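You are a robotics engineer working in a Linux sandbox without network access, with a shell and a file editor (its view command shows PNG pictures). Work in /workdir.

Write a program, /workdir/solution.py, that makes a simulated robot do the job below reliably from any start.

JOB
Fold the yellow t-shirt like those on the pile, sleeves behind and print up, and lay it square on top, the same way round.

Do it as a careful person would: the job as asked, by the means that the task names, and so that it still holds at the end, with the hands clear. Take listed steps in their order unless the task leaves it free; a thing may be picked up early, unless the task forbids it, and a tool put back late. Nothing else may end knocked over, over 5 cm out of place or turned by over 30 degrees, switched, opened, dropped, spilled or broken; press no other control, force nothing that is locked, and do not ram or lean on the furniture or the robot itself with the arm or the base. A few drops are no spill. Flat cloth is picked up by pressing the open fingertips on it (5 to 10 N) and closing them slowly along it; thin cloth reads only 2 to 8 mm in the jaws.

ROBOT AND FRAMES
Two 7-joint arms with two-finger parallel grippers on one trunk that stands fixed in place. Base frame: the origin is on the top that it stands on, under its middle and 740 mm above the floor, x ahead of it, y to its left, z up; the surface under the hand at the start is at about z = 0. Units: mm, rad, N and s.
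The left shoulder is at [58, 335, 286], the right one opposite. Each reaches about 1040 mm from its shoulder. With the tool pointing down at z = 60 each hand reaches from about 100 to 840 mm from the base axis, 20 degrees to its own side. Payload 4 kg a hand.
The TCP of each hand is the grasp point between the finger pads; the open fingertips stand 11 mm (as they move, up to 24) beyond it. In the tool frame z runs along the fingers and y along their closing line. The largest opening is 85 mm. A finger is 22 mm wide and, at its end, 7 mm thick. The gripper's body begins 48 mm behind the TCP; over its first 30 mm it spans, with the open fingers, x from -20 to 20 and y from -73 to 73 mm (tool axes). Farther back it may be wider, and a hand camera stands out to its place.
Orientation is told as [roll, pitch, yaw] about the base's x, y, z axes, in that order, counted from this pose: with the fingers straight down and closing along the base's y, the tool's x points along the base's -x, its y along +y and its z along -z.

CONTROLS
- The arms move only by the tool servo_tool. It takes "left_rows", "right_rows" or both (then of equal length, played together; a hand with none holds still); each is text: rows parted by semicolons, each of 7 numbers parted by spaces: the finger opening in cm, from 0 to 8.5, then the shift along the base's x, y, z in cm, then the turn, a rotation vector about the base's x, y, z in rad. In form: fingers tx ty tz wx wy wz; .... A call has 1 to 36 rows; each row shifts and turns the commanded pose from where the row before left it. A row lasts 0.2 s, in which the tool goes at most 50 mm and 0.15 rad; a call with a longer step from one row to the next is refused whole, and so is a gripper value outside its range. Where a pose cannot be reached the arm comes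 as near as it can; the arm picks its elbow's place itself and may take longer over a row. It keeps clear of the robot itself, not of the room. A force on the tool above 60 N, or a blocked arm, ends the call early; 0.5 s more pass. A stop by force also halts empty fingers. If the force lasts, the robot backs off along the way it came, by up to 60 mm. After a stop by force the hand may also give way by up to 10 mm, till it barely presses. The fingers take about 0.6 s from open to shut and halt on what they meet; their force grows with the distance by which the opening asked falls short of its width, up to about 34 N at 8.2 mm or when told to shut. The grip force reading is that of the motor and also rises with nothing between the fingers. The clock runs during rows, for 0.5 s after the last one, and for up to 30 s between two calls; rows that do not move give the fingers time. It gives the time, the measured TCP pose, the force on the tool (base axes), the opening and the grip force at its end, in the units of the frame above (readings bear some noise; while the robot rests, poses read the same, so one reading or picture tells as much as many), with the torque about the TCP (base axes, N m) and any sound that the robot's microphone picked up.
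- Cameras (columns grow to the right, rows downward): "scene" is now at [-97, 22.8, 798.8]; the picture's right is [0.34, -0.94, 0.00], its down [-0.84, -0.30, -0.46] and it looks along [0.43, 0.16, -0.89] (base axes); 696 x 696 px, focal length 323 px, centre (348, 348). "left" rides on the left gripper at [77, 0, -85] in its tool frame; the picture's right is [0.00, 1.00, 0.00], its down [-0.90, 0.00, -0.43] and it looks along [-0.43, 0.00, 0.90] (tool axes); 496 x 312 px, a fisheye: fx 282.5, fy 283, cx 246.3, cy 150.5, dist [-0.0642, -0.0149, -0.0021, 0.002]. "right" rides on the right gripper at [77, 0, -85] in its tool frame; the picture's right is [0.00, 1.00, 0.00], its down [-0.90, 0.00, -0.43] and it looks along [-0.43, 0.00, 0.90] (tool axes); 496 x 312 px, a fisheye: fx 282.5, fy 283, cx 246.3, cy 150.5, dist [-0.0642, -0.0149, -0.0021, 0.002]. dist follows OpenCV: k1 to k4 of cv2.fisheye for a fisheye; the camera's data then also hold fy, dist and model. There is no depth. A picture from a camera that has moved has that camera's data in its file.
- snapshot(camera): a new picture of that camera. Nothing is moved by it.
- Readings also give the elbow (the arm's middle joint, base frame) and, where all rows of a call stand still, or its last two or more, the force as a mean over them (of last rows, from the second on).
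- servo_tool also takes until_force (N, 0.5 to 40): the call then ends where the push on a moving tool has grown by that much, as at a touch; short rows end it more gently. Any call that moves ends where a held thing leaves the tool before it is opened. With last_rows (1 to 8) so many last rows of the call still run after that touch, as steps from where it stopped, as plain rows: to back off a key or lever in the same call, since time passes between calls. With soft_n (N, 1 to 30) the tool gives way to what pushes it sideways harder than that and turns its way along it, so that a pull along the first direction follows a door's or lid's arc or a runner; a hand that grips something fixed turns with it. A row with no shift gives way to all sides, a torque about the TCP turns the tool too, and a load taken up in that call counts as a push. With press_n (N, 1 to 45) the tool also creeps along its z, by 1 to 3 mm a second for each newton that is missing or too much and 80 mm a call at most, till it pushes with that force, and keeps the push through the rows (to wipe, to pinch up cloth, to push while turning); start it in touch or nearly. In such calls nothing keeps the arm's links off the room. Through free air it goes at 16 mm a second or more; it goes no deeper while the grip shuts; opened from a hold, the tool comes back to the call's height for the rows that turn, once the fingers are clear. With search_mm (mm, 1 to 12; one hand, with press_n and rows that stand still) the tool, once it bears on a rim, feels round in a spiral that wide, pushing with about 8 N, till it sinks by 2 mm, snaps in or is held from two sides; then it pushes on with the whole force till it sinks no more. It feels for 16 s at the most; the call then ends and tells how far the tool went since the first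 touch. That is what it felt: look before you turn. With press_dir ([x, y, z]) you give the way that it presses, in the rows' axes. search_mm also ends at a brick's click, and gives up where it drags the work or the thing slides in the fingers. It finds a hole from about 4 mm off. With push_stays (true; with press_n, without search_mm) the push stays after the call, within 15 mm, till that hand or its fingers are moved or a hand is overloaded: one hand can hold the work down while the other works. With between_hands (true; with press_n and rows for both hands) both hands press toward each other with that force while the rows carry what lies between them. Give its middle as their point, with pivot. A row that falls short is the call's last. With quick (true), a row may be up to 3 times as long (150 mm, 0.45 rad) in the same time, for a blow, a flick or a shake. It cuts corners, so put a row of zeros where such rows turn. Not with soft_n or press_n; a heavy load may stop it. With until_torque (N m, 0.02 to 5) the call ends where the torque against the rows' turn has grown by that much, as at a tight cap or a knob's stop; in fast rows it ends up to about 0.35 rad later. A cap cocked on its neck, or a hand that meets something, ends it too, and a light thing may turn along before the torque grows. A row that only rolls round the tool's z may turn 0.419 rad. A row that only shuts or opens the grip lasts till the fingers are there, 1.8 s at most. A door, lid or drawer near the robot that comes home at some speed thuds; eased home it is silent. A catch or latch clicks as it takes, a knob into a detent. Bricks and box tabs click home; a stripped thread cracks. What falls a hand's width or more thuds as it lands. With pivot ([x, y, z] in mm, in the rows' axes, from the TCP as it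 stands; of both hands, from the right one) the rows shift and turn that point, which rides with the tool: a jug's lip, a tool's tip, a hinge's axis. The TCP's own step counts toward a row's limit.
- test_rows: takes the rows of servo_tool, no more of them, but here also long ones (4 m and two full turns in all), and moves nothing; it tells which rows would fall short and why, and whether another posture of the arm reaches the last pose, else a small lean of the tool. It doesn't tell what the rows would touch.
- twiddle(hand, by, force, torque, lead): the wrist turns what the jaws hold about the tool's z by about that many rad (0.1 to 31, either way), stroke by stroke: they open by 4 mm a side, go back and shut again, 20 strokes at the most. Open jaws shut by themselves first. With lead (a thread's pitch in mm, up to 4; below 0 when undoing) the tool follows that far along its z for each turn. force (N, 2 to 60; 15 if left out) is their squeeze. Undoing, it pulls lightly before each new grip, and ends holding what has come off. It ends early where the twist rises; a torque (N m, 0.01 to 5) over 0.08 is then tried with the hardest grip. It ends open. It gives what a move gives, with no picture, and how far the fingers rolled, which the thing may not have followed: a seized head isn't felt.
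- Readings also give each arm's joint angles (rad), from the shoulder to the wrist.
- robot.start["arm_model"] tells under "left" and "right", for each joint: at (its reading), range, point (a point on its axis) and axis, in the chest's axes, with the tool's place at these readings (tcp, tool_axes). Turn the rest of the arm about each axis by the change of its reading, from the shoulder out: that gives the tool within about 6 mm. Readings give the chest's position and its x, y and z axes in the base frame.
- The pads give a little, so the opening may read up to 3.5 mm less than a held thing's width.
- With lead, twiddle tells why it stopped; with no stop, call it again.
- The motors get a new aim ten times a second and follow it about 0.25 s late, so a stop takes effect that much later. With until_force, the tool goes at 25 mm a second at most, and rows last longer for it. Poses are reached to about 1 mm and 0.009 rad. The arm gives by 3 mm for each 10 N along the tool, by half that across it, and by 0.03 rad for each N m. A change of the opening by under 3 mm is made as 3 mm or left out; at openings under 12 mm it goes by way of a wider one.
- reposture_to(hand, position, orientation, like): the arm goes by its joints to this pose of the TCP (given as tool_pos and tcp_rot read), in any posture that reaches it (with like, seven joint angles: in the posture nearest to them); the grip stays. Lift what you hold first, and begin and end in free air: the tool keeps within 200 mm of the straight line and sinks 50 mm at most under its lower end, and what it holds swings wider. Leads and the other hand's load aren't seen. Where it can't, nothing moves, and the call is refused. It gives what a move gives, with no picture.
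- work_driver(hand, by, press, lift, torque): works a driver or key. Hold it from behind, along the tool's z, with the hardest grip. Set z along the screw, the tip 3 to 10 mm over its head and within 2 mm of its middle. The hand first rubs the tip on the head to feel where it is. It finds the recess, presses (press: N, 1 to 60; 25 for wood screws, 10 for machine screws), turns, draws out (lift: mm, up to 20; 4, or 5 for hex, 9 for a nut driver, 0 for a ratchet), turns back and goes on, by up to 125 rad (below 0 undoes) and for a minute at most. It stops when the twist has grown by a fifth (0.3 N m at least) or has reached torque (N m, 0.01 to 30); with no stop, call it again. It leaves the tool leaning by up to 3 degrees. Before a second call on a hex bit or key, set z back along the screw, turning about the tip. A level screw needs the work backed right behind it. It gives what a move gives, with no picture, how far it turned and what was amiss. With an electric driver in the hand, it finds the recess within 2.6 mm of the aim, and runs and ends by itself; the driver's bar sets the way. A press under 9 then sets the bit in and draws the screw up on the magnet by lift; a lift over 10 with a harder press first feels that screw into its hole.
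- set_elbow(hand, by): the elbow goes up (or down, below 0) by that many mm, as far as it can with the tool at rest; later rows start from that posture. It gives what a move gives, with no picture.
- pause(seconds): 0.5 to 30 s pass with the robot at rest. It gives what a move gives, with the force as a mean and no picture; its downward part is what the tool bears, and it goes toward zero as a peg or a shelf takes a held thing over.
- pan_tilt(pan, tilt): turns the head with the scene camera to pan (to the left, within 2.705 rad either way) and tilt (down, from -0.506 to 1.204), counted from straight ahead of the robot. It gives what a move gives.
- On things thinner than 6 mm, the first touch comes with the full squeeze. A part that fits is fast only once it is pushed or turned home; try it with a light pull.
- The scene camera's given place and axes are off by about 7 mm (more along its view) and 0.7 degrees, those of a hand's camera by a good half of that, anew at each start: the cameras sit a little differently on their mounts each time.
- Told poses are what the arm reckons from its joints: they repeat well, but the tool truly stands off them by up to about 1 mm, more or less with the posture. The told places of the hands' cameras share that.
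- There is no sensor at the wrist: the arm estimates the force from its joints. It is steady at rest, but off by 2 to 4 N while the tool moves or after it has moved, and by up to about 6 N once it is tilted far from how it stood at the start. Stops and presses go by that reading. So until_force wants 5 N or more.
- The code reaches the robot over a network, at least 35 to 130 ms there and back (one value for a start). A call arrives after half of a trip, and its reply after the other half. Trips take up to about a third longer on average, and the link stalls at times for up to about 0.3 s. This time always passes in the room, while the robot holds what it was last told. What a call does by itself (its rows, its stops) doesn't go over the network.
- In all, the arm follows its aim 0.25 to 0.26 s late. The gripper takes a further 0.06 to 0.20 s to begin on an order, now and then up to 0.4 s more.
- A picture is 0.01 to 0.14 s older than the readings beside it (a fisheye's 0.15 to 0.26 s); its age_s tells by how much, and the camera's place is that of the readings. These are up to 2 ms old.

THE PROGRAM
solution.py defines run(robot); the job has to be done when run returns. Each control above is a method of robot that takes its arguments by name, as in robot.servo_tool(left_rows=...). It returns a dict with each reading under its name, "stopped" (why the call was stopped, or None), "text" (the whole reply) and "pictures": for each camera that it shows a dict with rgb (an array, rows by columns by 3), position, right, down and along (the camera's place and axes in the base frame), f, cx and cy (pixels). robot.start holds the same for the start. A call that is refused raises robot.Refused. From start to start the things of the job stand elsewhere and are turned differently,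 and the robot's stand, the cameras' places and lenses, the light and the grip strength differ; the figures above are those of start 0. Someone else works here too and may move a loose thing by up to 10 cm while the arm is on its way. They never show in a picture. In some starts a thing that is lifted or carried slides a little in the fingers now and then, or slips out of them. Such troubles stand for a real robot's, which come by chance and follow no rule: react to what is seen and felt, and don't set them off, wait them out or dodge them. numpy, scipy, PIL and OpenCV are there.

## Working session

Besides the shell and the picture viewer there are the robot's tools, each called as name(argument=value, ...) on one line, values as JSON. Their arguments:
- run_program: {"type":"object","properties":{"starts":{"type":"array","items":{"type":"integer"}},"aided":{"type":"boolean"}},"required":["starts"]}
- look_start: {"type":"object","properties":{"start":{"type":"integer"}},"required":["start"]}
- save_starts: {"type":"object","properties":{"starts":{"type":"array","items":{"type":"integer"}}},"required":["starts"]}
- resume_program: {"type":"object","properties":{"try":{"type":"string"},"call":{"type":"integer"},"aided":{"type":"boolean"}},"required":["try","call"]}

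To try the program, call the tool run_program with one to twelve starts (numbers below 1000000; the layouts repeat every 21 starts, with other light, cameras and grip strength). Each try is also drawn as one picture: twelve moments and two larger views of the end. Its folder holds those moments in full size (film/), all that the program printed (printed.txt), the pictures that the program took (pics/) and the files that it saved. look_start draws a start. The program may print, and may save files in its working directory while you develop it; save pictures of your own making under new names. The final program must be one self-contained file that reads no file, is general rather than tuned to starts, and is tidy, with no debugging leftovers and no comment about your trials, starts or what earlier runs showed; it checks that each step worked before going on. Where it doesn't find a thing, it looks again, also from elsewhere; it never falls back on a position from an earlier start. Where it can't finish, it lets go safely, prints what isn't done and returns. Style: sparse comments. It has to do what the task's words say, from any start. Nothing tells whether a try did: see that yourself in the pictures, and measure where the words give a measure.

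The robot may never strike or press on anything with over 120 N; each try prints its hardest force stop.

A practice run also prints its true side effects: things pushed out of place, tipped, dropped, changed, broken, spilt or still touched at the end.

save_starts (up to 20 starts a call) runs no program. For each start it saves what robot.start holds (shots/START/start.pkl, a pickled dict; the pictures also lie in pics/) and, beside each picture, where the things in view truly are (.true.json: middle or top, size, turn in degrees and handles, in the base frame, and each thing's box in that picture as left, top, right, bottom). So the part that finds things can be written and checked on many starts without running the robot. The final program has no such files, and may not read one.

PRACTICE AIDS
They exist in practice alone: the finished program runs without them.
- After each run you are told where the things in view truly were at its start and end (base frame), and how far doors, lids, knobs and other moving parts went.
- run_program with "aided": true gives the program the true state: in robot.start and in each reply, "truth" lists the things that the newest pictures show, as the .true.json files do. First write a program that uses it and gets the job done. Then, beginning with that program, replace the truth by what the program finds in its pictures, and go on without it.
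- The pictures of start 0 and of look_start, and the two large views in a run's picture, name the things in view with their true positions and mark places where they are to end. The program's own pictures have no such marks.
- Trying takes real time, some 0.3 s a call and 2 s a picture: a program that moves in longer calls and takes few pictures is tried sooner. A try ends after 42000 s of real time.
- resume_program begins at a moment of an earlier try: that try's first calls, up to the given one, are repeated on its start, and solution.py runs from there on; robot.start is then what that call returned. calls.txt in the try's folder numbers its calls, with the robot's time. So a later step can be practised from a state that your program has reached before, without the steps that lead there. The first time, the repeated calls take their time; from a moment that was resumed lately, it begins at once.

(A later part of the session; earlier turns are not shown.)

```bash
cd /workdir && cat src/a_geom.py src/b_room.py
```

```text
"""Spread the crumpled t-shirt face down, fold it like those on the pile and lay it on top.

Lengths are in mm, in the base frame. A hand's pose is the array
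[x, y, z of the fingertips, heading of the hand's camera side, lean x, lean y, opening],
where the lean is the way the fingers point, times their angle from straight down.
"""
import collections
import contextlib
import itertools

import cv2
import numpy as np
from scipy import ndimage, optimize
from scipy.spatial.transform import Rotation

HANDS = ("left", "right")
OTHER = {"left": "right", "right": "left"}
SENSE = {"left": -1, "right": 1}
SHOULDER = {"left": np.array([60.0, 330.0, 286.0]), "right": np.array([60.0, -330.0, 286.0])}
UPPER_ARM, FOREARM, HAND, TIP = 421.0, 314.0, 334.0, 24.0
UP = np.array([0.0, 0.0, 1.0])

# The garment, as (u, v): across from its middle and up from its hem.
HALF_WIDTH, LENGTH = 158.0, 436.0
HALF_OUTLINE = np.array([(0, 0), (158, 0), (163, 259), (201, 255), (238, 332), (128, 400),
                         (63, 427), (50, 435), (25, 427), (0, 425)], float)
OUTLINE = np.vstack([HALF_OUTLINE, HALF_OUTLINE[-2:0:-1] * (-1, 1)])
PRINT_RADIUS = 48.0
# A folded one, as (u, v) from the middle of its print.
PACK_HALF_WIDTH, PACK_FOLD, PACK_TOP, PACK_HEIGHT = 92.0, -74.0, 146.0, 21.0
COLLAR_SEAMS = ([(1, 79), (16, 82), (31, 89), (42, 100), (51, 113), (56, 124)],
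                [(1, 99), (16, 101), (28, 108), (39, 124)], [(1, 119), (32, 121)])
COLLAR_RIBS = [(1, 91), (20, 92), (36, 103), (45, 120), (51, 135)], [(1, 127), (34, 131)]
PACK_OUTLINE = np.array([(0, -73), (72, -72), (82, -60), (88, 108), (62, 127), (49, 141), (25, 132), (0, 130)], float)


class Setback(Exception):
    """A step did not work, but the job can be taken up again."""


class Miss(Setback):
    """A pinch got no hold, and the cloth lies much as it did."""


class Stuck(Exception):
    """The job cannot be finished."""


# ---------------------------------------------------------------- geometry

def norm(v):
    return np.sqrt(dot(v, v))


def unit(v):
    return np.asarray(v) / (norm(v)[..., None] + 1e-9)


def dot(a, b):
    return np.einsum("...i,...i", a, b)


def heading(v):
    return np.arctan2(v[..., 1], v[..., 0])


def way(angle):
    return np.stack([np.cos(angle), np.sin(angle)], -1)


def perp(v):
    return np.stack([-v[..., 1], v[..., 0]], -1)


def wrap(angle, period=2 * np.pi):
    return (angle + period / 2) % period - period / 2


def over(excess, scale):
    """Cost of going over a limit."""
    return (np.maximum(excess, 0) / scale) ** 2


def lifted(xy, z):
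    xy = np.asarray(xy, float)
    return np.concatenate([xy, np.full(xy.shape[:-1] + (1,), float(z))], -1)


def grid(*axes):
    return np.stack(np.meshgrid(*axes, indexing="ij"), -1).reshape(-1, len(axes))


def along_line(points, step):
    """Evenly spaced points on a polyline."""
    points = np.asarray(points, float)
    run = np.r_[0, np.cumsum(norm(np.diff(points, axis=0)))]
    at = np.arange(0, run[-1], step)
    return np.stack([np.interp(at, run, column) for column in points.T], -1)


def gap_to_segment(p, a, b):
    share = np.clip(dot(p - a, b - a) / (dot(b - a, b - a) + 1e-9), 0, 1)
    return norm(p - a - (b - a) * share[..., None])


class Frame:
    """A place and direction on the table, or an array of them; v runs toward the collar."""

    def __init__(self, origin, angle):
        self.origin, self.angle = np.asarray(origin, float), angle
        self.v = way(angle)
        self.u = perp(self.v)

    def __call__(self, u, v):
        return self.origin + self.u * u + self.v * v

    def __getitem__(self, index):
        return Frame(self.origin[index], self.angle[index])

    def world(self, uv):
        uv = np.asarray(uv, float)
        return self(uv[..., :1], uv[..., 1:])

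    def local(self, xy):
        return np.stack([dot(xy - self.origin, self.u), dot(xy - self.origin, self.v)], -1)


# ---------------------------------------------------------------- arm model

BALL_RADII = np.array([16, 16, 28, 28, 26, 26, 42, 42, 42, 48, 44, 46, 68, 52, 52, 62, 50, 50], float)
KEPT_RADII = BALL_RADII + np.r_[np.zeros(13), 8, 10, 12, 8, 8]
CAMERA, PALM, WRIST, ELBOW, MOVING = slice(4, 6), 6, 9, 12, 14
JOINT_STEP = 0.19


def pose(xy, z, yaw, opening=0.0, lean=(0.0, 0.0)):
    return np.array([xy[0], xy[1], z, yaw, lean[0], lean[1], opening], float)


def azimuth(hand, xy):
    return heading(np.asarray(xy)[..., :2] - SHOULDER[hand][:2])


def tool_axes(p):
    angle = norm(p[..., 4:6])[..., None]
    toward, side = unit(p[..., 4:6]), way(p[..., 3])
    part = dot(side, toward)[..., None]
    x = np.concatenate([side + toward * part * (np.cos(angle) - 1), part * np.sin(angle)], -1)
    z = np.concatenate([toward * np.sin(angle), -np.cos(angle)], -1)
    return x, np.cross(z, x), z


def arm_balls(hand, p, sway=0.0):
    """Centres of the balls that stand for the arm, from the fingers down; the elbow sways from its highest place."""
    x, y, z = tool_axes(p)
    tip, shoulder = p[..., :3], SHOULDER[hand]
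    wrist = tip - HAND * z
    span, out = norm(wrist - shoulder)[..., None], unit(wrist - shoulder)
    foot = (span ** 2 + UPPER_ARM ** 2 - FOREARM ** 2) / (2 * span)
    rise = np.sqrt(np.maximum(UPPER_ARM ** 2 - foot ** 2, 0))
    elbow = shoulder + out * foot + unit(UP - out * out[..., 2:]) * rise + sway
    pads, jaw = tip - 28 * z, (p[..., 6:7] / 2 + 3) * y
    knuckle, camera = tip - 95 * z, tip - 122 * z + 80 * x
    balls = [pads + jaw, pads - jaw, knuckle + 42 * y, knuckle - 42 * y, camera + 26 * y, camera - 26 * y,
             tip - 150 * z, tip - 210 * z, tip - 275 * z,
             wrist, (2 * wrist + elbow) / 3, (wrist + 2 * elbow) / 3,
             elbow, (2 * elbow + shoulder) / 3, (elbow + 2 * shoulder) / 3,
             shoulder, shoulder - 100 * UP, shoulder - 200 * UP]
    return np.stack(np.broadcast_arrays(*balls), -2)


def joint_cost(hand, p, balls):
    """How near a pose takes the joints to their ends."""
    wrist = balls[..., WRIST, :]
    span = wrist - SHOULDER[hand]
    bend = np.arccos(np.clip(dot(unit(wrist - balls[..., ELBOW, :]), unit(p[..., :3] - wrist)), -1, 1))
    return (over(norm(span) - 700, 9) + over(275 - norm(span), 8) + over(160 - norm(span[..., :2]), 12)
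            + over(bend - 1.88, 0.04) + over(np.abs(p[..., 3] - heading(span)) - 2.55, 0.15))


def clearance(balls, others, radii=KEPT_RADII, count=MOVING):
    """The least gap between the first so many balls of an arm and other balls."""
    own = np.ascontiguousarray(np.moveaxis(balls[..., :count, :], (-1, -2), (0, 1)), np.float32)
    gaps = np.inf
    for centre, radius in zip(np.moveaxis(np.float32(others), (-2, -1), (0, 1)), np.float32(radii)):
        gaps = np.minimum(gaps, np.sqrt(sum((a - b) ** 2 for a, b in zip(own, centre))) - radius)
    return (gaps.T - BALL_RADII[:count]).T.min(0)


def clash_cost(*args):
    return over(20 - clearance(*args), 9)


class Chain:
    """An arm's joints. The robot turns them as little as it can, so their course can be foreseen."""

    def __init__(self, model, chest):
        self.at, self.limits = np.array(model["at"]), np.array(model["range"])
        self.points = np.array([*model["point"], model["tcp"]]) + chest
        self.axes, self.tool = unit(model["axis"]), np.array(model["tool_axes"])

    def place(self, joints):
        """A point on each joint and the TCP, the joints' axes, and the tool's axes."""
        turns = Rotation.from_rotvec(self.axes * (joints - self.at)[:, None]).as_matrix()
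        turns = np.array(list(itertools.accumulate(turns, np.matmul)))
        links = (turns @ np.diff(self.points, axis=0)[..., None])[..., 0]
        return np.cumsum([self.points[0], *links], 0), (turns @ self.axes[..., None])[..., 0], self.tool @ turns[-1].T

    def course(self, joints, path):
        """At each node the elbow's place, the strain on the joints, and the rows they need to get there."""
        elbows, strain, rows = [], [], []
        for a, b in zip([path[0], *path], path):
            count = 1 + int(max(norm(b[:3] - a[:3]) / 35, norm(b[3:6] - a[3:6]) / 0.2))
            poses, fastest = np.vstack([np.linspace(a, b, count + 1)[1:], b]), 0
            for p, goal in zip(poses, np.stack(tool_axes(poses), 1)):
                points, axes, tool = self.place(joints)
                miss = np.r_[(p[:3] - TIP * goal[2] - points[-1]) / 1000, np.cross(tool, goal).sum(0) / 2]
                effect = np.c_[np.cross(axes, points[-1] - points[:-1]) / 1000, axes]
                step = effect @ np.linalg.solve(effect.T @ effect + 1e-4 * np.eye(6), miss)
                joints, fastest = joints + step, max(fastest, np.abs(step).max())
            elbows.append(points[3])
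            strain.append(over(np.abs(joints - self.limits.mean(1)) - np.ptp(self.limits, axis=1) / 2 + 0.1, 0.03).sum())
            rows.append(min(fastest, 0.5) * count / JOINT_STEP)
        return np.array(elbows), np.array(strain), np.array(rows)


# ---------------------------------------------------------------- pictures

FELT = np.array([-0.27, 0.23])


def project(camera, points):
    """Pixel columns and rows of points; the camera's place and axes may be arrays."""
    ray = points - np.asarray(camera["position"], float)
    x, y, z = (dot(ray, np.asarray(camera[axis], float)) for axis in ("right", "down", "along"))
    off = np.hypot(x, y) + 1e-9
    angle = np.minimum(np.arctan2(off, z), 1.4)
    if camera.get("model") == "fisheye":
        radius = angle * (1 + sum(k * angle ** (2 * i + 2) for i, k in enumerate(camera["dist"])))
    else:
        radius = np.tan(angle)
    return (camera["cx"] + camera["f"] * radius * x / off,
            camera["cy"] + camera.get("fy", camera["f"]) * radius * y / off)


def in_sight(camera, column, row):
    """Inside the picture, and in a hand's picture not behind its open fingers."""
    rows, columns = camera["rgb"].shape[:2]
    inside = (column > 2) & (column < columns - 3) & (row > 2) & (row < rows - 3)
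    if camera.get("model") == "fisheye":
        aside = np.abs(column - camera["cx"])
        inside &= (aside < 205) & ((row < camera["cy"] + 30) | (aside < 76))
    return inside


def unhidden(camera, points):
    """Which points are not behind the robot, given as rows of x, y, z, radius."""
    eye, robot = np.asarray(camera["position"], float), camera["robot"]
    reach = norm(robot[:, :3] - eye)
    cone = np.sqrt(1 - np.minimum((robot[:, 3] + 8) / reach, 0.9) ** 2)
    rays = points - eye
    return ~((unit(rays) @ unit(robot[:, :3] - eye).T > cone) & (norm(rays)[..., None] > reach - 50)).any(-1)


def sharpness(camera, points):
    """How well a camera shows points of the table: 1 straight below it from 400 mm."""
    ray = np.asarray(camera["position"], float) - points
    return 400 * ray[..., 2] ** 2 / norm(ray) ** 3


def chroma(rgb):
    logs = np.log(rgb.astype(np.float32) + 4)
    return logs[..., 0] - logs[..., 1], logs[..., 1] - logs[..., 2]


def overexposed(rgb):
    return rgb[..., :2].min(-1) > 246


def balanced(rgb):
    """The picture with its colour cast taken out, going by the felt."""
    red, green = chroma(rgb[::4, ::4])
    felt = (red < -0.12) & (green > 0) & (rgb[::4, ::4, 1] > 50)
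    if felt.mean() < 0.03:
        return rgb
    gains = np.exp([FELT[0] - np.median(red[felt]), 0, np.median(green[felt]) - FELT[1]])
    return np.where(overexposed(rgb)[..., None], rgb, rgb * gains / gains.max()).astype(np.uint8)


def disc(radius):
    return cv2.getStructuringElement(cv2.MORPH_ELLIPSE, (2 * int(radius) + 1,) * 2)


def opened(mask, radius):
    return cv2.morphologyEx(mask.astype(np.uint8), cv2.MORPH_OPEN, disc(radius)) > 0


def closed(mask, radius):
    return cv2.morphologyEx(mask.astype(np.uint8), cv2.MORPH_CLOSE, disc(radius)) > 0


def pieces(mask, least):
    """The connected parts of a mask that have at least so many pixels, largest first."""
    _, labels, stats, _ = cv2.connectedComponentsWithStats(mask.astype(np.uint8))
    areas = stats[1:, cv2.CC_STAT_AREA]
    return [labels == i + 1 for i in np.argsort(-areas) if areas[i] >= least]


class TopView:
    """A level plane as seen from straight above, pieced together from pictures."""

    def __init__(self, low, high, z, step):
        self.low, self.z, self.step = np.asarray(low, float), z, step
        xy = np.meshgrid(np.arange(low[0], high[0], step), np.arange(low[1], high[1], step))
        self.xy = np.stack(xy, -1).astype(np.float32)
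        self.rgb = np.zeros(self.xy.shape[:2] + (3,), np.uint8)
        self.quality = np.zeros(self.xy.shape[:2], np.float32)
        self.bare, self.on_felt, self.behind_pile = np.zeros((3, *self.xy.shape[:2]), bool)

    def add(self, camera, weight=1.0):
        points = lifted(self.xy, self.z)
        column, row = (a.astype(np.float32) for a in project(camera, points))
        skip = max(int(8 / self.step), 1)
        clear = cv2.resize(unhidden(camera, points[::skip, ::skip]).astype(np.uint8), self.quality.shape[::-1])
        quality = weight * sharpness(camera, points) * in_sight(camera, column, row) * clear
        better = quality > self.quality * 1.5
        rgb, raw = (cv2.remap(camera[name], column, row, cv2.INTER_CUBIC) for name in ("rgb", "raw"))
        # Glare makes wood look like cloth and cloth look white; there the earlier picture stays.
        glare = (raw[..., 0] > 244) & (~self.on_felt | (raw[..., 2] > 215))
        fresh = better & ~(glare & (self.quality > 0))
        self.rgb[fresh], self.quality[better] = rgb[fresh], quality[better]
        self.bare |= (quality > 0.2) & (chroma(cv2.blur(rgb, (3, 3)))[0] < FELT[0] / 2)
        return fresh

    def pixel(self, xy):
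        return (np.asarray(xy, float) - self.low) / self.step

    def read(self, image, xy):
        where = self.pixel(xy)
        return ndimage.map_coordinates(image, [where[..., 1], where[..., 0]], np.float32, order=1, mode="nearest")

    def polygon(self, xy):
        mask = np.zeros(self.quality.shape, np.uint8)
        return cv2.fillPoly(mask, [np.round(self.pixel(xy)).astype(np.int32)], 1) > 0

    def grown(self, mask, by):
        return self.distance(mask) <= by

    def distance(self, mask):
        """Signed distance from a mask, below zero inside it."""
        inside = mask.astype(np.uint8)
        pixels = cv2.distanceTransform(1 - inside, cv2.DIST_L2, 5) - cv2.distanceTransform(inside, cv2.DIST_L2, 5)
        return self.step * np.clip(pixels, -1e4, 1e4)

    def colours(self):
        return chroma(cv2.GaussianBlur(self.rgb, (0, 0), max(0.6, 1.2 / self.step)))

    def yellow(self):
        red, green = self.colours()
        plain = (red > -0.07) & (green > 0.39) & (green - 1.3 * red > 0.28) & (self.rgb[..., 0] > 45)
        pale = ((self.rgb[..., 1] > 150) & (red > -0.17) & (green > 0.18)
                & (green + 1.25 * red > 0.1) & (green - 2 * red > 0.2))
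        glaring = pale | self.on_felt & overexposed(self.rgb) & (green > 0.06)
        return plain | opened(plain | glaring, 7 / self.step)

    def blue(self):
        red, green = self.colours()
        return (green < -0.25) & (np.abs(red - 0.05) < 0.4) & (self.rgb[..., 2] > 60)

    def seams(self):
        """Thin dark lines on the cloth."""
        light = np.log(self.rgb.sum(-1, np.float32) + 10)
        ridges = cv2.GaussianBlur(light, (0, 0), 3.75 / self.step) - cv2.GaussianBlur(light, (0, 0), 1.25 / self.step)
        return np.clip(ridges, -0.03, 0.03) * (self.distance(self.yellow()) < -2)

    def hull(self, points):
        return self.polygon(cv2.convexHull(np.float32(points))[:, 0])

    def garments(self):
        """Yellow cloth together with its prints."""
        cloth = self.yellow()
        near = self.grown(cloth, 9)
        for ring in pieces(self.blue(), 120 / self.step ** 2):
            if near[ring].mean() > 0.15:
                cloth |= self.grown(self.hull(self.xy[ring]), 2)
        return closed(cloth, 2.6 / self.step)

    def footprint(self, place):
        """The garments at this place, less their flanks, which some picture shows to be felt."""
        solid = opened(self.garments() & ~self.bare, 3 / self.step)
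        near = norm(self.xy - place) < 80
        return ndimage.binary_fill_holes(sum((part for part in pieces(solid, 500) if part[near].any()), near))


# ---------------------------------------------------------------- the room

MAST = np.array([(0, 0, 20, 54), (0, 0, 90, 32), (0, 0, 150, 32), (0, 0, 210, 32), (5, 0, 270, 34),
                 (-50, 0, 330, 30), (-70, 0, 400, 30), (-85, 0, 470, 30)], float)
BASES = {hand: np.array([(*SHOULDER[hand][:2], z, 52) for z in (30, 95, 160, 225, 286)]) for hand in HANDS}
POSTS = np.array([MAST[0, :2], *(SHOULDER[hand][:2] for hand in HANDS)])


class Room:
    """The table, what stands round it and what lies on it."""

    def __init__(self, pictures):
        view = TopView((-700, -1150), (1100, 1150), 0, 4)
        for picture in pictures:
            view.add(picture)
        red, green = view.colours()
        greenish = (red < -0.12) & (green > 0.08) & (norm(view.xy - (250, 0)) < 400)
        if greenish.sum() < 2000:
            raise Stuck("the table is not in sight")
        unlike = np.hypot(red - np.median(red[greenish]), green - np.median(green[greenish]))
        felt = opened(unlike < 0.13, 2)
        parts = [part for part in pieces(felt, 600) if np.median(unlike[part]) < 0.075]
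        centre, size, turn = cv2.minAreaRect(view.xy[np.any(parts, 0)])
        angle = np.radians(turn) + (size[0] < size[1]) * np.pi / 2
        self.normals = way(angle + np.arange(4) * np.pi / 2)
        self.edges = self.normals @ centre + np.tile([max(size), min(size)], 2) / 2
        corners = cv2.boxPoints((centre, size, turn))
        self.low, self.high = corners.min(0) - 80, corners.max(0) + 80

        # A long side counts as walled unless grey floor shows beyond it; a near wall takes on the felt's green.
        tint = [self.tint_beyond(view, green - red, side) for side in (1, 3)]
        self.open = np.array([False, tint[0] < tint[1] - 0.08, False, tint[1] < tint[0] - 0.08])
        self.walls = self.edges + np.where(self.open, 400, [100, 32, 100, 32])

        bare = ~view.grown(view.quality == 0, 16) & (self.beyond_edge(view.xy).max(-1) < -14)
        for garment in pieces(view.yellow(), 250):
            bare &= ~view.grown(view.hull(view.xy[garment]), 30)
        coloured = bare & (unlike > 0.3) & (np.hypot(red, green) > 0.3)
        self.clutter = [view.xy[part] for part in pieces(view.grown(coloured, 12), 150)]

        self.map = TopView(self.low - 200, self.high + 200, 0, 10)
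        self.pile = None
        self.chart()

    def beyond_edge(self, xy):
        return xy @ self.normals.T - self.edges

    def tint_beyond(self, view, greenness, side):
        band = Frame(self.normals[side] * self.edges[side], heading(self.normals[side]))
        places = band.world(grid(np.arange(-450, 450, 10), np.arange(50, 200, 10)))
        places = places[view.read(view.quality, places) > 0.01]
        return np.median(view.read(greenness, places)) if len(places) > 100 else np.nan

    def note_pile(self, pile, top):
        self.pile, self.pile_top = pile, top
        self.chart()

    def pile_outline(self, margin=0.0):
        side = PACK_HALF_WIDTH + margin
        return self.pile.world([(-side, PACK_FOLD - margin), (side, PACK_FOLD - margin),
                                (side, PACK_TOP + margin), (-side, PACK_TOP + margin)])

    def pile_gap(self, xy):
        """How far places lie outside the pile's edges."""
        middle = (0, (PACK_FOLD + PACK_TOP) / 2)
        return (np.abs(self.pile.local(xy) - middle) - (PACK_HALF_WIDTH, (PACK_TOP - PACK_FOLD) / 2)).max(-1)

    def chart(self):
        """Maps of how high things stand, and of what it costs to lay, pinch, carry and heap cloth at a place."""
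        xy = self.map.xy
        taken = (norm(xy[..., None, :] - POSTS) < (58, 50, 50)).any(-1)
        self.height = np.full(taken.shape, -50.0, np.float32)
        things = [(points, 25) for points in self.clutter]
        if self.pile is not None:
            things.append((self.pile_outline(3), self.pile_top))
        for points, top in things:
            taken |= self.map.hull(points)
            self.height[self.map.grown(self.map.hull(points), 25)] = top
        room, beyond = self.map.distance(taken), self.beyond_edge(xy)
        self.cloth_cost = (over(32 - room, 20) + over(70 - xy[..., 0], 90)
                           + over(beyond - np.where(self.open, 5, -15), np.where(self.open, 50, 18)).sum(-1))
        self.pinch_cost = over(70 - room, 22) + over(beyond + np.where(self.open, 15, 45), 20).sum(-1)
        self.fall_cost = over(beyond[..., self.walls - self.edges > 60] + 110, 45).sum(-1)
        self.heap_cost = self.fall_cost + over(170 - room, 35) + over(beyond.max(-1) + 150, 35) + over(200 - xy[..., 0], 40)

    def lookup(self, table, xy):
        where = np.clip(np.round(self.map.pixel(xy)).astype(int), 0, np.array(table.shape[1::-1]) - 1)
        return table[where[..., 1], where[..., 0]]

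    def intrusion(self, balls):
        """How far an arm reaches into the margin kept from the walls and the table top."""
        (x, y, z), radii = np.moveaxis(balls[..., :MOVING - 1, :], -1, 0), BALL_RADII[:MOVING - 1]
        walls = np.max([x * a + y * b - wall for (a, b), wall in zip(self.normals, self.walls)], 0)
        return np.maximum((walls + radii + 20 * (np.arange(MOVING - 1) == ELBOW)).max(-1), (radii + 25 - z)[..., 2:].max(-1))

    def widen_margin(self, balls):
        """Takes the wall nearest to a blocked arm to be nearer still."""
        depth = (balls[:MOVING, :2] @ self.normals.T - self.walls + BALL_RADII[:MOVING, None]).max(0)
        if depth.max() > -60:
            self.walls[depth.argmax()] += min(depth.max(), 0) - 15

    def pose_cost(self, hand, p, balls):
        fixed, gripper = np.vstack([MAST, BASES[OTHER[hand]]]), balls[..., :PALM, :]
        sunk = self.lookup(self.height, gripper[..., :2]) + BALL_RADII[:PALM] - gripper[..., 2]
        from_body = np.minimum(clearance(balls, fixed[:, :3], fixed[:, 3]),
                               clearance(balls, BASES[hand][:, :3], BASES[hand][:, 3], WRIST))
        return (joint_cost(hand, p, balls) + over(self.intrusion(balls), 4) + over(sunk.max(-1) + 6, 3)
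                + over(28 - from_body, 3))


# ---------------------------------------------------------------- the pile

def pack_match(view, yellow, centre, angles):
    """How well the outline of a folded shirt round this print fits, for each angle."""
    half = along_line(PACK_OUTLINE, 6)
    out = -perp(unit(np.gradient(half, axis=0)))
    rim, out = (np.vstack([part, part * (-1, 1)]) for part in (half, out))
    frames = Frame(centre, angles[:, None])
    return np.mean([np.sign(-d) * view.read(yellow, frames.world(rim + d * out)).mean(1)
                    for d in (-12, -7, -4, -1.5, 1.5, 4, 7, 12)], 0) * 2


def find_packs(view):
    """Folded shirts with their print up, as (match, frame at the print, least width of the print)."""
    yellow, found = view.garments().astype(np.float32), []
    for ring in pieces(closed(view.blue(), 5 / view.step), 1200 / view.step ** 2):
        hull = cv2.convexHull(view.xy[ring])
        moments = cv2.moments(hull)
        if not 0.8 < np.sqrt(moments["m00"] / np.pi) / PRINT_RADIUS < 1.3:
            continue
        centre = np.array([moments["m10"], moments["m01"]]) / moments["m00"]
        angles = np.radians(np.arange(0, 360, 0.5))
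        match = ndimage.gaussian_filter1d(pack_match(view, yellow, centre, angles), 3, mode="wrap")
        width = np.ptp(way(angles) @ hull[:, 0].T, axis=1).min()
        found.append((match.max(), Frame(centre, angles[match.argmax()]), width))
    return sorted(found, key=lambda pack: -pack[0])


def find_neck(view, frame):
    """The back of the neck of a folded shirt whose print is at this frame's origin."""
    tries, dark = grid(np.arange(-8, 9, 2), np.arange(-15, 8, 1.5), np.arange(-0.4, 0.41, 0.02)), view.seams()

    def darkness(lines):
        half = np.vstack([along_line(line, 3) for line in lines])
        marks = np.vstack([half, half * (-1, 1)]) + tries[:, None, :2]
        return view.read(dark, Frame(frame.origin, frame.angle + tries[:, 2:]).world(marks)).sum(1)

    best = tries[np.argmax(darkness(COLLAR_SEAMS) - 0.5 * darkness(COLLAR_RIBS))]
    return Frame(frame.origin, frame.angle + best[2]).world(PACK_OUTLINE[-1] + best[:2])
```

```bash
cd /workdir && sed -n 1,300p src/c_arms.py
```

```text
# ---------------------------------------------------------------- moving the arms

# A path is an array of poses with two more columns: how firmly the jaws are to stay level, and the stage.
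FIRM, STAGE = 7, 8
APPROACH, DOWN, PINCH, CARRY, RELEASE, RETURN = range(6)
LEANS = grid(np.arange(-1.25, 1.3, 0.125), np.arange(-1.25, 1.3, 0.125))
LEANS = LEANS[norm(LEANS) < 1.26]
LEAN_STEPS = np.float32(norm(LEANS[:, None] - LEANS) ** 2)
UNSAFE = 1e5


def node(p, stage, firm=0.0):
    return np.r_[p[:7], firm, stage]


def halved(run):
    """A run of things with the middles between them put in."""
    twice = np.repeat(run, 2, axis=0)
    return (twice[1:] + twice[:-1]) / 2


def refined(paths):
    """The paths of the hands with nodes put in between, the same number for each."""
    counts = np.max([np.ceil(norm(np.diff(p[:, :3], axis=0)) / 94) for p in paths.values()], 0)
    stages = next(iter(paths.values()))[1:, STAGE]
    free = (stages == APPROACH) | (stages == RETURN)
    counts = np.maximum(counts, np.where(free, 4, 1)).astype(int)
    result = {}
    for hand, path in paths.items():
        nodes, base = [path[:1]], SHOULDER[hand][:2]
        for a, b, count, skirt in zip(path, path[1:], counts, free):
            leg = np.linspace(a, b, count + 1)[1:]
            leg[:, STAGE] = b[STAGE]
            leg[:-1, FIRM] = min(a[FIRM], b[FIRM])
            if skirt:
                least = min(270, norm(a[:2] - base), norm(b[:2] - base))
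                out = leg[:, :2] - base
                leg[:, :2] = base + unit(out) * np.maximum(norm(out), least)[:, None]
            nodes.append(leg)
        result[hand] = np.vstack(nodes)
    return result


class Track:
    """One hand's path, with what each lean of the tool would cost at each node."""

    def __init__(self, room, hand, path, extra=0.0, sway=np.zeros((1, 1, 3))):
        self.room, self.hand, self.path, self.extra = room, hand, path, extra
        self.poses = np.repeat(path[:, None, :7], len(LEANS), 1).astype(np.float32)
        # In a pinch both fingertips have to bear, so the tool leans only about the jaws' closing line.
        closing = perp(way(path[:, None, 3])) * np.isin(path[:, STAGE], (DOWN, PINCH))[:, None, None]
        tipped = dot(LEANS - path[:, None, 4:6], closing)
        self.poses[..., 4:6] = LEANS - closing * tipped[..., None]
        self.balls = (arm_balls(hand, self.poses) + sway[:, None]).astype(np.float32)
        self.cost = self.node_costs(self.poses, self.balls) + over(np.abs(tipped) - 0.09, 0.05)
        for end in (0, -1):
            self.cost[end] = np.where(np.arange(len(LEANS)) == norm(LEANS - path[end, 4:6]).argmin(), 0, 1e4)
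        self.bound = self.rating(self.cost.min(1))

    def node_costs(self, poses, balls):
        off = poses[..., 4:6] - self.path[:, None, 4:6]
        tipped = dot(off, perp(way(self.path[:, None, 3])))
        leaning = 1.5 * norm(off) ** 2 + self.path[:, FIRM, None] * (tipped ** 2 + 0.3 * norm(off) ** 2)
        return self.room.pose_cost(self.hand, poses, balls) + leaning

    def rating(self, costs):
        return self.extra + costs.max() + 0.1 * costs.sum()

    def solve(self, others=None):
        """The cheapest smooth run of leans clear of the other arm's balls, as (path, balls, cost)."""
        cost = self.cost
        if others is not None:
            clash = clash_cost(self.balls, others[:, None].astype(np.float32))
            cost = cost + np.vstack([0 * clash[:1], clash[1:]])
        steps = norm(np.diff(self.path[:, :3], axis=0))
        total, came_from = cost[0], []
        for step, here in zip(steps, cost[1:]):
            through = np.float32(total - total.min()) + LEAN_STEPS * np.float32(900 / (step + 4))
            came_from.append(through.argmin(1))
            total = through[np.arange(len(LEANS)), came_from[-1]] + here
        picks = [total.argmin()]
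        for back in came_from[::-1]:
            picks.append(back[picks[-1]])
        index = np.arange(len(cost)), np.array(picks[::-1])
        path = self.path.copy()
        path[1:-1, 4:6] = self.poses[index][1:-1, 4:6]
        path[1:-1, :3] += self.allowance(path)[1:-1]
        return path, self.balls[index], self.rating(cost[index])

    @staticmethod
    def allowance(path):
        """Shifts for a leaning hand: it pinches with its lower corners, and hooks the edge that it leans over."""
        x, y, _ = tool_axes(path)
        stage = path[:, STAGE]
        corner = np.clip(30 * x[stage == DOWN, 2].sum(), -9, 9)
        shifts = corner * x * ~np.isin(stage, (APPROACH, RETURN))[:, None]
        aloft = (stage == CARRY) & (np.roll(stage, -1) == CARRY)
        shifts[~aloft, 2] = (10 * np.abs(x[:, 2]) + (path[:, 6] / 2 + 4) * np.abs(y[:, 2]))[~aloft]
        ending = ~aloft & np.isin(stage, (CARRY, RELEASE))
        if ending.any():
            out = unit(path[ending][-1, :2] - path[ending][0, :2])
            shifts[ending, :2] -= out * 30 * max(dot(path[ending][:-1, 4:6], out).mean(), 0)
        return shifts

    def judge(self, path, balls, others, strain):
        """The cost of a solved path with the arm as it will really stand."""
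        costs = self.node_costs(path[:, None], balls[:, None])[:, 0] + clash_cost(balls, others) + strain
        intrusion = self.room.intrusion(balls)
        gaps = clearance(halved(balls), halved(np.broadcast_to(others, balls.shape)))
        unsafe = intrusion[1:].max() > max(10, intrusion[0]) or gaps[1:].min() < min(-8, gaps[0] - 3)
        return self.rating(costs[1:]) + UNSAFE * unsafe


class Arms:
    def __init__(self, robot):
        self.robot, self.reading = robot, robot.start
        self.opening = {hand: min(self.reading[hand + "_width"], 85.0) for hand in HANDS}
        self.room = self.home = None
        self.mount, self.chains = {}, {}
        for hand in HANDS:
            self.chains[hand] = Chain(robot.start["arm_model"][hand], robot.start["chest position"])
            camera, p = robot.start["pictures"][hand], self.pose(hand)
            axes = np.array(tool_axes(p))
            self.mount[hand] = dict(camera, position=axes @ (camera["position"] - p[:3]),
                                    **{name: axes @ camera[name] for name in ("right", "down", "along")})

    def pose(self, hand):
        turn = Rotation.from_euler("xyz", self.reading[hand + "_tcp_rot"])
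        z = turn.apply(-UP)
        lean = unit(z[:2]) * np.arccos(np.clip(-z[2], -1, 1))
        tip = np.array(self.reading[hand + "_tool_pos"]) + TIP * z
        yaw = heading((Rotation.from_rotvec([-lean[1], lean[0], 0]) * turn).apply([-1, 0, 0]))
        wound = azimuth(hand, tip) + self.joints(hand)[6] * SENSE[hand]
        return pose(tip, tip[2], wound + wrap(yaw - wound), self.opening[hand], lean)

    def joints(self, hand):
        return np.array(self.reading[hand + "_joint angles"], float)

    def balls(self, hand):
        p = self.pose(hand)
        return arm_balls(hand, p, self.reading[hand + "_elbow"] - arm_balls(hand, p)[ELBOW])

    def holds(self, hand, least=0.8):
        return self.opening[hand] < 20 and self.reading[hand + "_width"] > least

    def touching(self):
        pushed = any(norm(np.array(self.reading[hand + "_wrist_force"])) > 18 for hand in HANDS)
        return "a hand touches something" if pushed else None

    def picture(self, name, reply=None):
        """A camera's picture, with the parts of the robot that may hide things in it."""
        camera = (reply or self.robot.snapshot(camera=name))["pictures"][name]
        parts = [MAST]
        for hand in HANDS:
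            chain = np.vstack([np.c_[self.balls(hand), BALL_RADII], (*SHOULDER[hand][:2], 20, 45)])
            if hand != name:
                p = self.pose(hand)
                _, y, z = tool_axes(p)
                parts.append([(*(p[:3] - back * z + side * y), 24) for back in (25, 60) for side in (-48, 48)])
            parts.append(along_line(chain[ELBOW if hand == name else 0:], 35))
        return dict(camera, rgb=balanced(camera["rgb"]), raw=camera["rgb"], robot=np.vstack(parts))

    def rows(self, paths, step, turn, paced=True):
        """Rows of servo_tool that lead from the present poses through the paths, at a pace the joints can keep."""
        def between(poses):
            x, y, z = tool_axes(poses)
            turns = Rotation.from_matrix(np.stack([x, y, z], -1))
            return np.c_[poses[1:, 6] / 10, np.diff(poses[:, :3] - TIP * z, axis=0) / 10,
                         (turns[1:] * turns[:-1].inv()).as_rotvec()]

        paths = {hand: np.vstack([self.pose(hand), path[:, :7]]) for hand, path in paths.items()}
        needs = [self.chains[hand].course(self.joints(hand), path)[2][1:] if paced else np.abs(np.diff(path[:, 3])) / 2
                 for hand, path in paths.items()]
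        rows = {hand: [] for hand in paths}
        for i, count in enumerate(1 + np.max(needs, 0).astype(int)):
            while True:
                legs = {hand: between(np.linspace(path[i], path[i + 1], count + 1)) for hand, path in paths.items()}
                if all(norm(leg[:, 1:4]).max() * 10 <= step and norm(leg[:, 4:]).max() <= turn
                       for leg in legs.values()):
                    break
                count += 1
            for hand, leg in legs.items():
                leg[:, 0] = paths[hand][i + 1, 6] / 10
                rows[hand].extend(leg)
        return rows

    @staticmethod
    def as_text(rows):
        return {hand + "_rows": "; ".join(" ".join(f"{v:.4f}" for v in row) for row in hand_rows)
                for hand, hand_rows in rows.items()}

    def play(self, rows, **options):
        """Returns why the arms stopped early, or None."""
        for first in range(0, len(next(iter(rows.values()))), 36):
            part = {hand: hand_rows[first:first + 36] for hand, hand_rows in rows.items()}
            self.reading = self.robot.servo_tool(**self.as_text(part), **options)
            if self.reading["stopped"]:
                for hand in rows:
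                    if f"{hand} hand" in self.reading["stopped"] and "something outside" in self.reading["stopped"]:
                        self.room.widen_margin(self.balls(hand))
                return self.reading["stopped"]
            self.opening.update({hand: hand_rows[-1][0] * 10 for hand, hand_rows in part.items()})
        return None

    def foreseen(self, hand, path):
        """The arm's balls along a path, and the strain on its joints."""
        elbows, strain, _ = self.chains[hand].course(self.joints(hand), path)
        return arm_balls(hand, path, elbows - arm_balls(hand, path)[:, ELBOW]), strain

    def staggered(self, paths):
        """Free paths of both hands, with one held back as long as gives them room to pass."""
        paths = {hand: np.vstack([self.pose(hand), paths[hand][:, :7]]) for hand in HANDS}
        left, right = (halved(self.foreseen(hand, paths[hand])[0]) for hand in HANDS)
        last = len(paths["left"]) - 1

        def order(lag, end):
            return [np.clip(np.arange(end + abs(lag) + 1) - max(wait, 0), 0, end) for wait in (lag, -lag)]

        def cost(lag):
            a, b = (balls[index] for balls, index in zip((left, right), order(2 * lag, 2 * last)))
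            gaps, steps = np.minimum(clearance(a, b), clearance(b, a)), norm(np.diff((a - b)[:, PALM], axis=0))
            return over(55 - gaps[1:], 12) @ steps + 8 * abs(lag)

        lag = min(range(-last, last + 1), key=cost)
        return {hand: paths[hand][index[1:]] for hand, index in zip(HANDS, order(lag, last))}

    def follow(self, paths, quick=False, slack=10.0, pace=1.0):
        """Moves through the paths; returns why the hands did not arrive, or None."""
        if quick and len(paths) == 2 and not any(map(self.holds, HANDS)):
            paths = self.staggered(paths)
        for _ in range(2):
            stopped = (self.play(self.rows(paths, 125, 0.42), quick=True) if quick
                       else self.play(self.rows(paths, 48 * pace, 0.145 * pace)))
            if stopped:
                return stopped
            if all(norm(self.pose(hand)[:3] - path[-1, :3]) < slack for hand, path in paths.items()):
                return None
            paths, quick = self.still_ahead(paths), False
        return "a hand fell short"

    def still_ahead(self, paths):
        gaps = sum(norm(path[:, :3] - self.pose(hand)[:3]) for hand, path in paths.items())
        first = min(gaps.argmin() + 1, len(gaps) - 1)
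        return {hand: path[first:] for hand, path in paths.items()}

    def in_reach(self, paths):
        paths = {hand: path[path[:, STAGE] < RETURN][1:] for hand, path in paths.items()}
        count = len(next(iter(paths.values())))
        keep = np.unique(np.linspace(0, count - 1, min(count, 33)).round().astype(int))
        rows = self.rows({hand: path[keep] for hand, path in paths.items()}, 1000, 3, False)
        try:
            return "fall short" not in self.robot.test_rows(**self.as_text(rows))["text"]
        except self.robot.Refused:
            return True

    def fitted(self, tracks):
        """The leans of the tracks fitted to each other, as (cost, paths)."""
        if len(tracks) == 1:
            (hand, track), = tracks.items()
            path, _, cost = track.solve(self.balls(OTHER[hand])[None])
            return cost, {hand: path}
        balls = {hand: track.solve()[1] for hand, track in tracks.items()}
        # The first pass yields only half of the way, so that both hands share the dodging.
        balls["left"] = (balls["left"] + tracks["left"].solve(balls["right"])[1]) / 2
        paths, costs = {}, {}
        for hand in ("right", "left", "right"):
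            paths[hand], balls[hand], costs[hand] = tracks[hand].solve(balls[OTHER[hand]])
        return sum(costs.values()), paths

    def joined(self, tracks, bearable):
        """The best paths for the tracks, as (cost, paths), allowing for how the elbows will sway on them."""
        plans = []
        for _ in range(3):
            hoped, paths = self.fitted(tracks)
            balls, sway, strain = {hand: self.balls(hand) for hand in HANDS}, {}, {}
            for hand, path in paths.items():
                balls[hand], strain[hand] = self.foreseen(hand, path)
                sway[hand] = balls[hand] - arm_balls(hand, np.c_[tracks[hand].path[:, :3], path[:, 3:]])
            cost = sum(tracks[hand].judge(path, balls[hand], balls[OTHER[hand]], strain[hand])
                       for hand, path in paths.items())
            plans.append((cost, paths))
            if cost < hoped + 4 or hoped > bearable + 10:
                break
            tracks = {hand: Track(self.room, hand, track.path, track.extra, sway[hand]) for hand, track in tracks.items()}
        return min(plans, key=lambda plan: plan[0])

    def move(self, goals, bearable=UNSAFE):
        """A move through free air; returns why the hands did not arrive, or None."""
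        paths = refined({hand: np.array([node(self.pose(hand), APPROACH), node(goal, APPROACH)])
                         for hand, goal in goals.items()})
        cost, paths = self.joined({hand: Track(self.room, hand, path) for hand, path in paths.items()}, bearable)
        if cost >= bearable:
            return "the way is not clear"
        return self.follow({hand: path[1:] for hand, path in paths.items()}, quick=True)

    def straighten(self, hand):
        """Brings a swayed elbow back over the line from the shoulder to the wrist."""
        p, joints = self.pose(hand), self.joints(hand)
```

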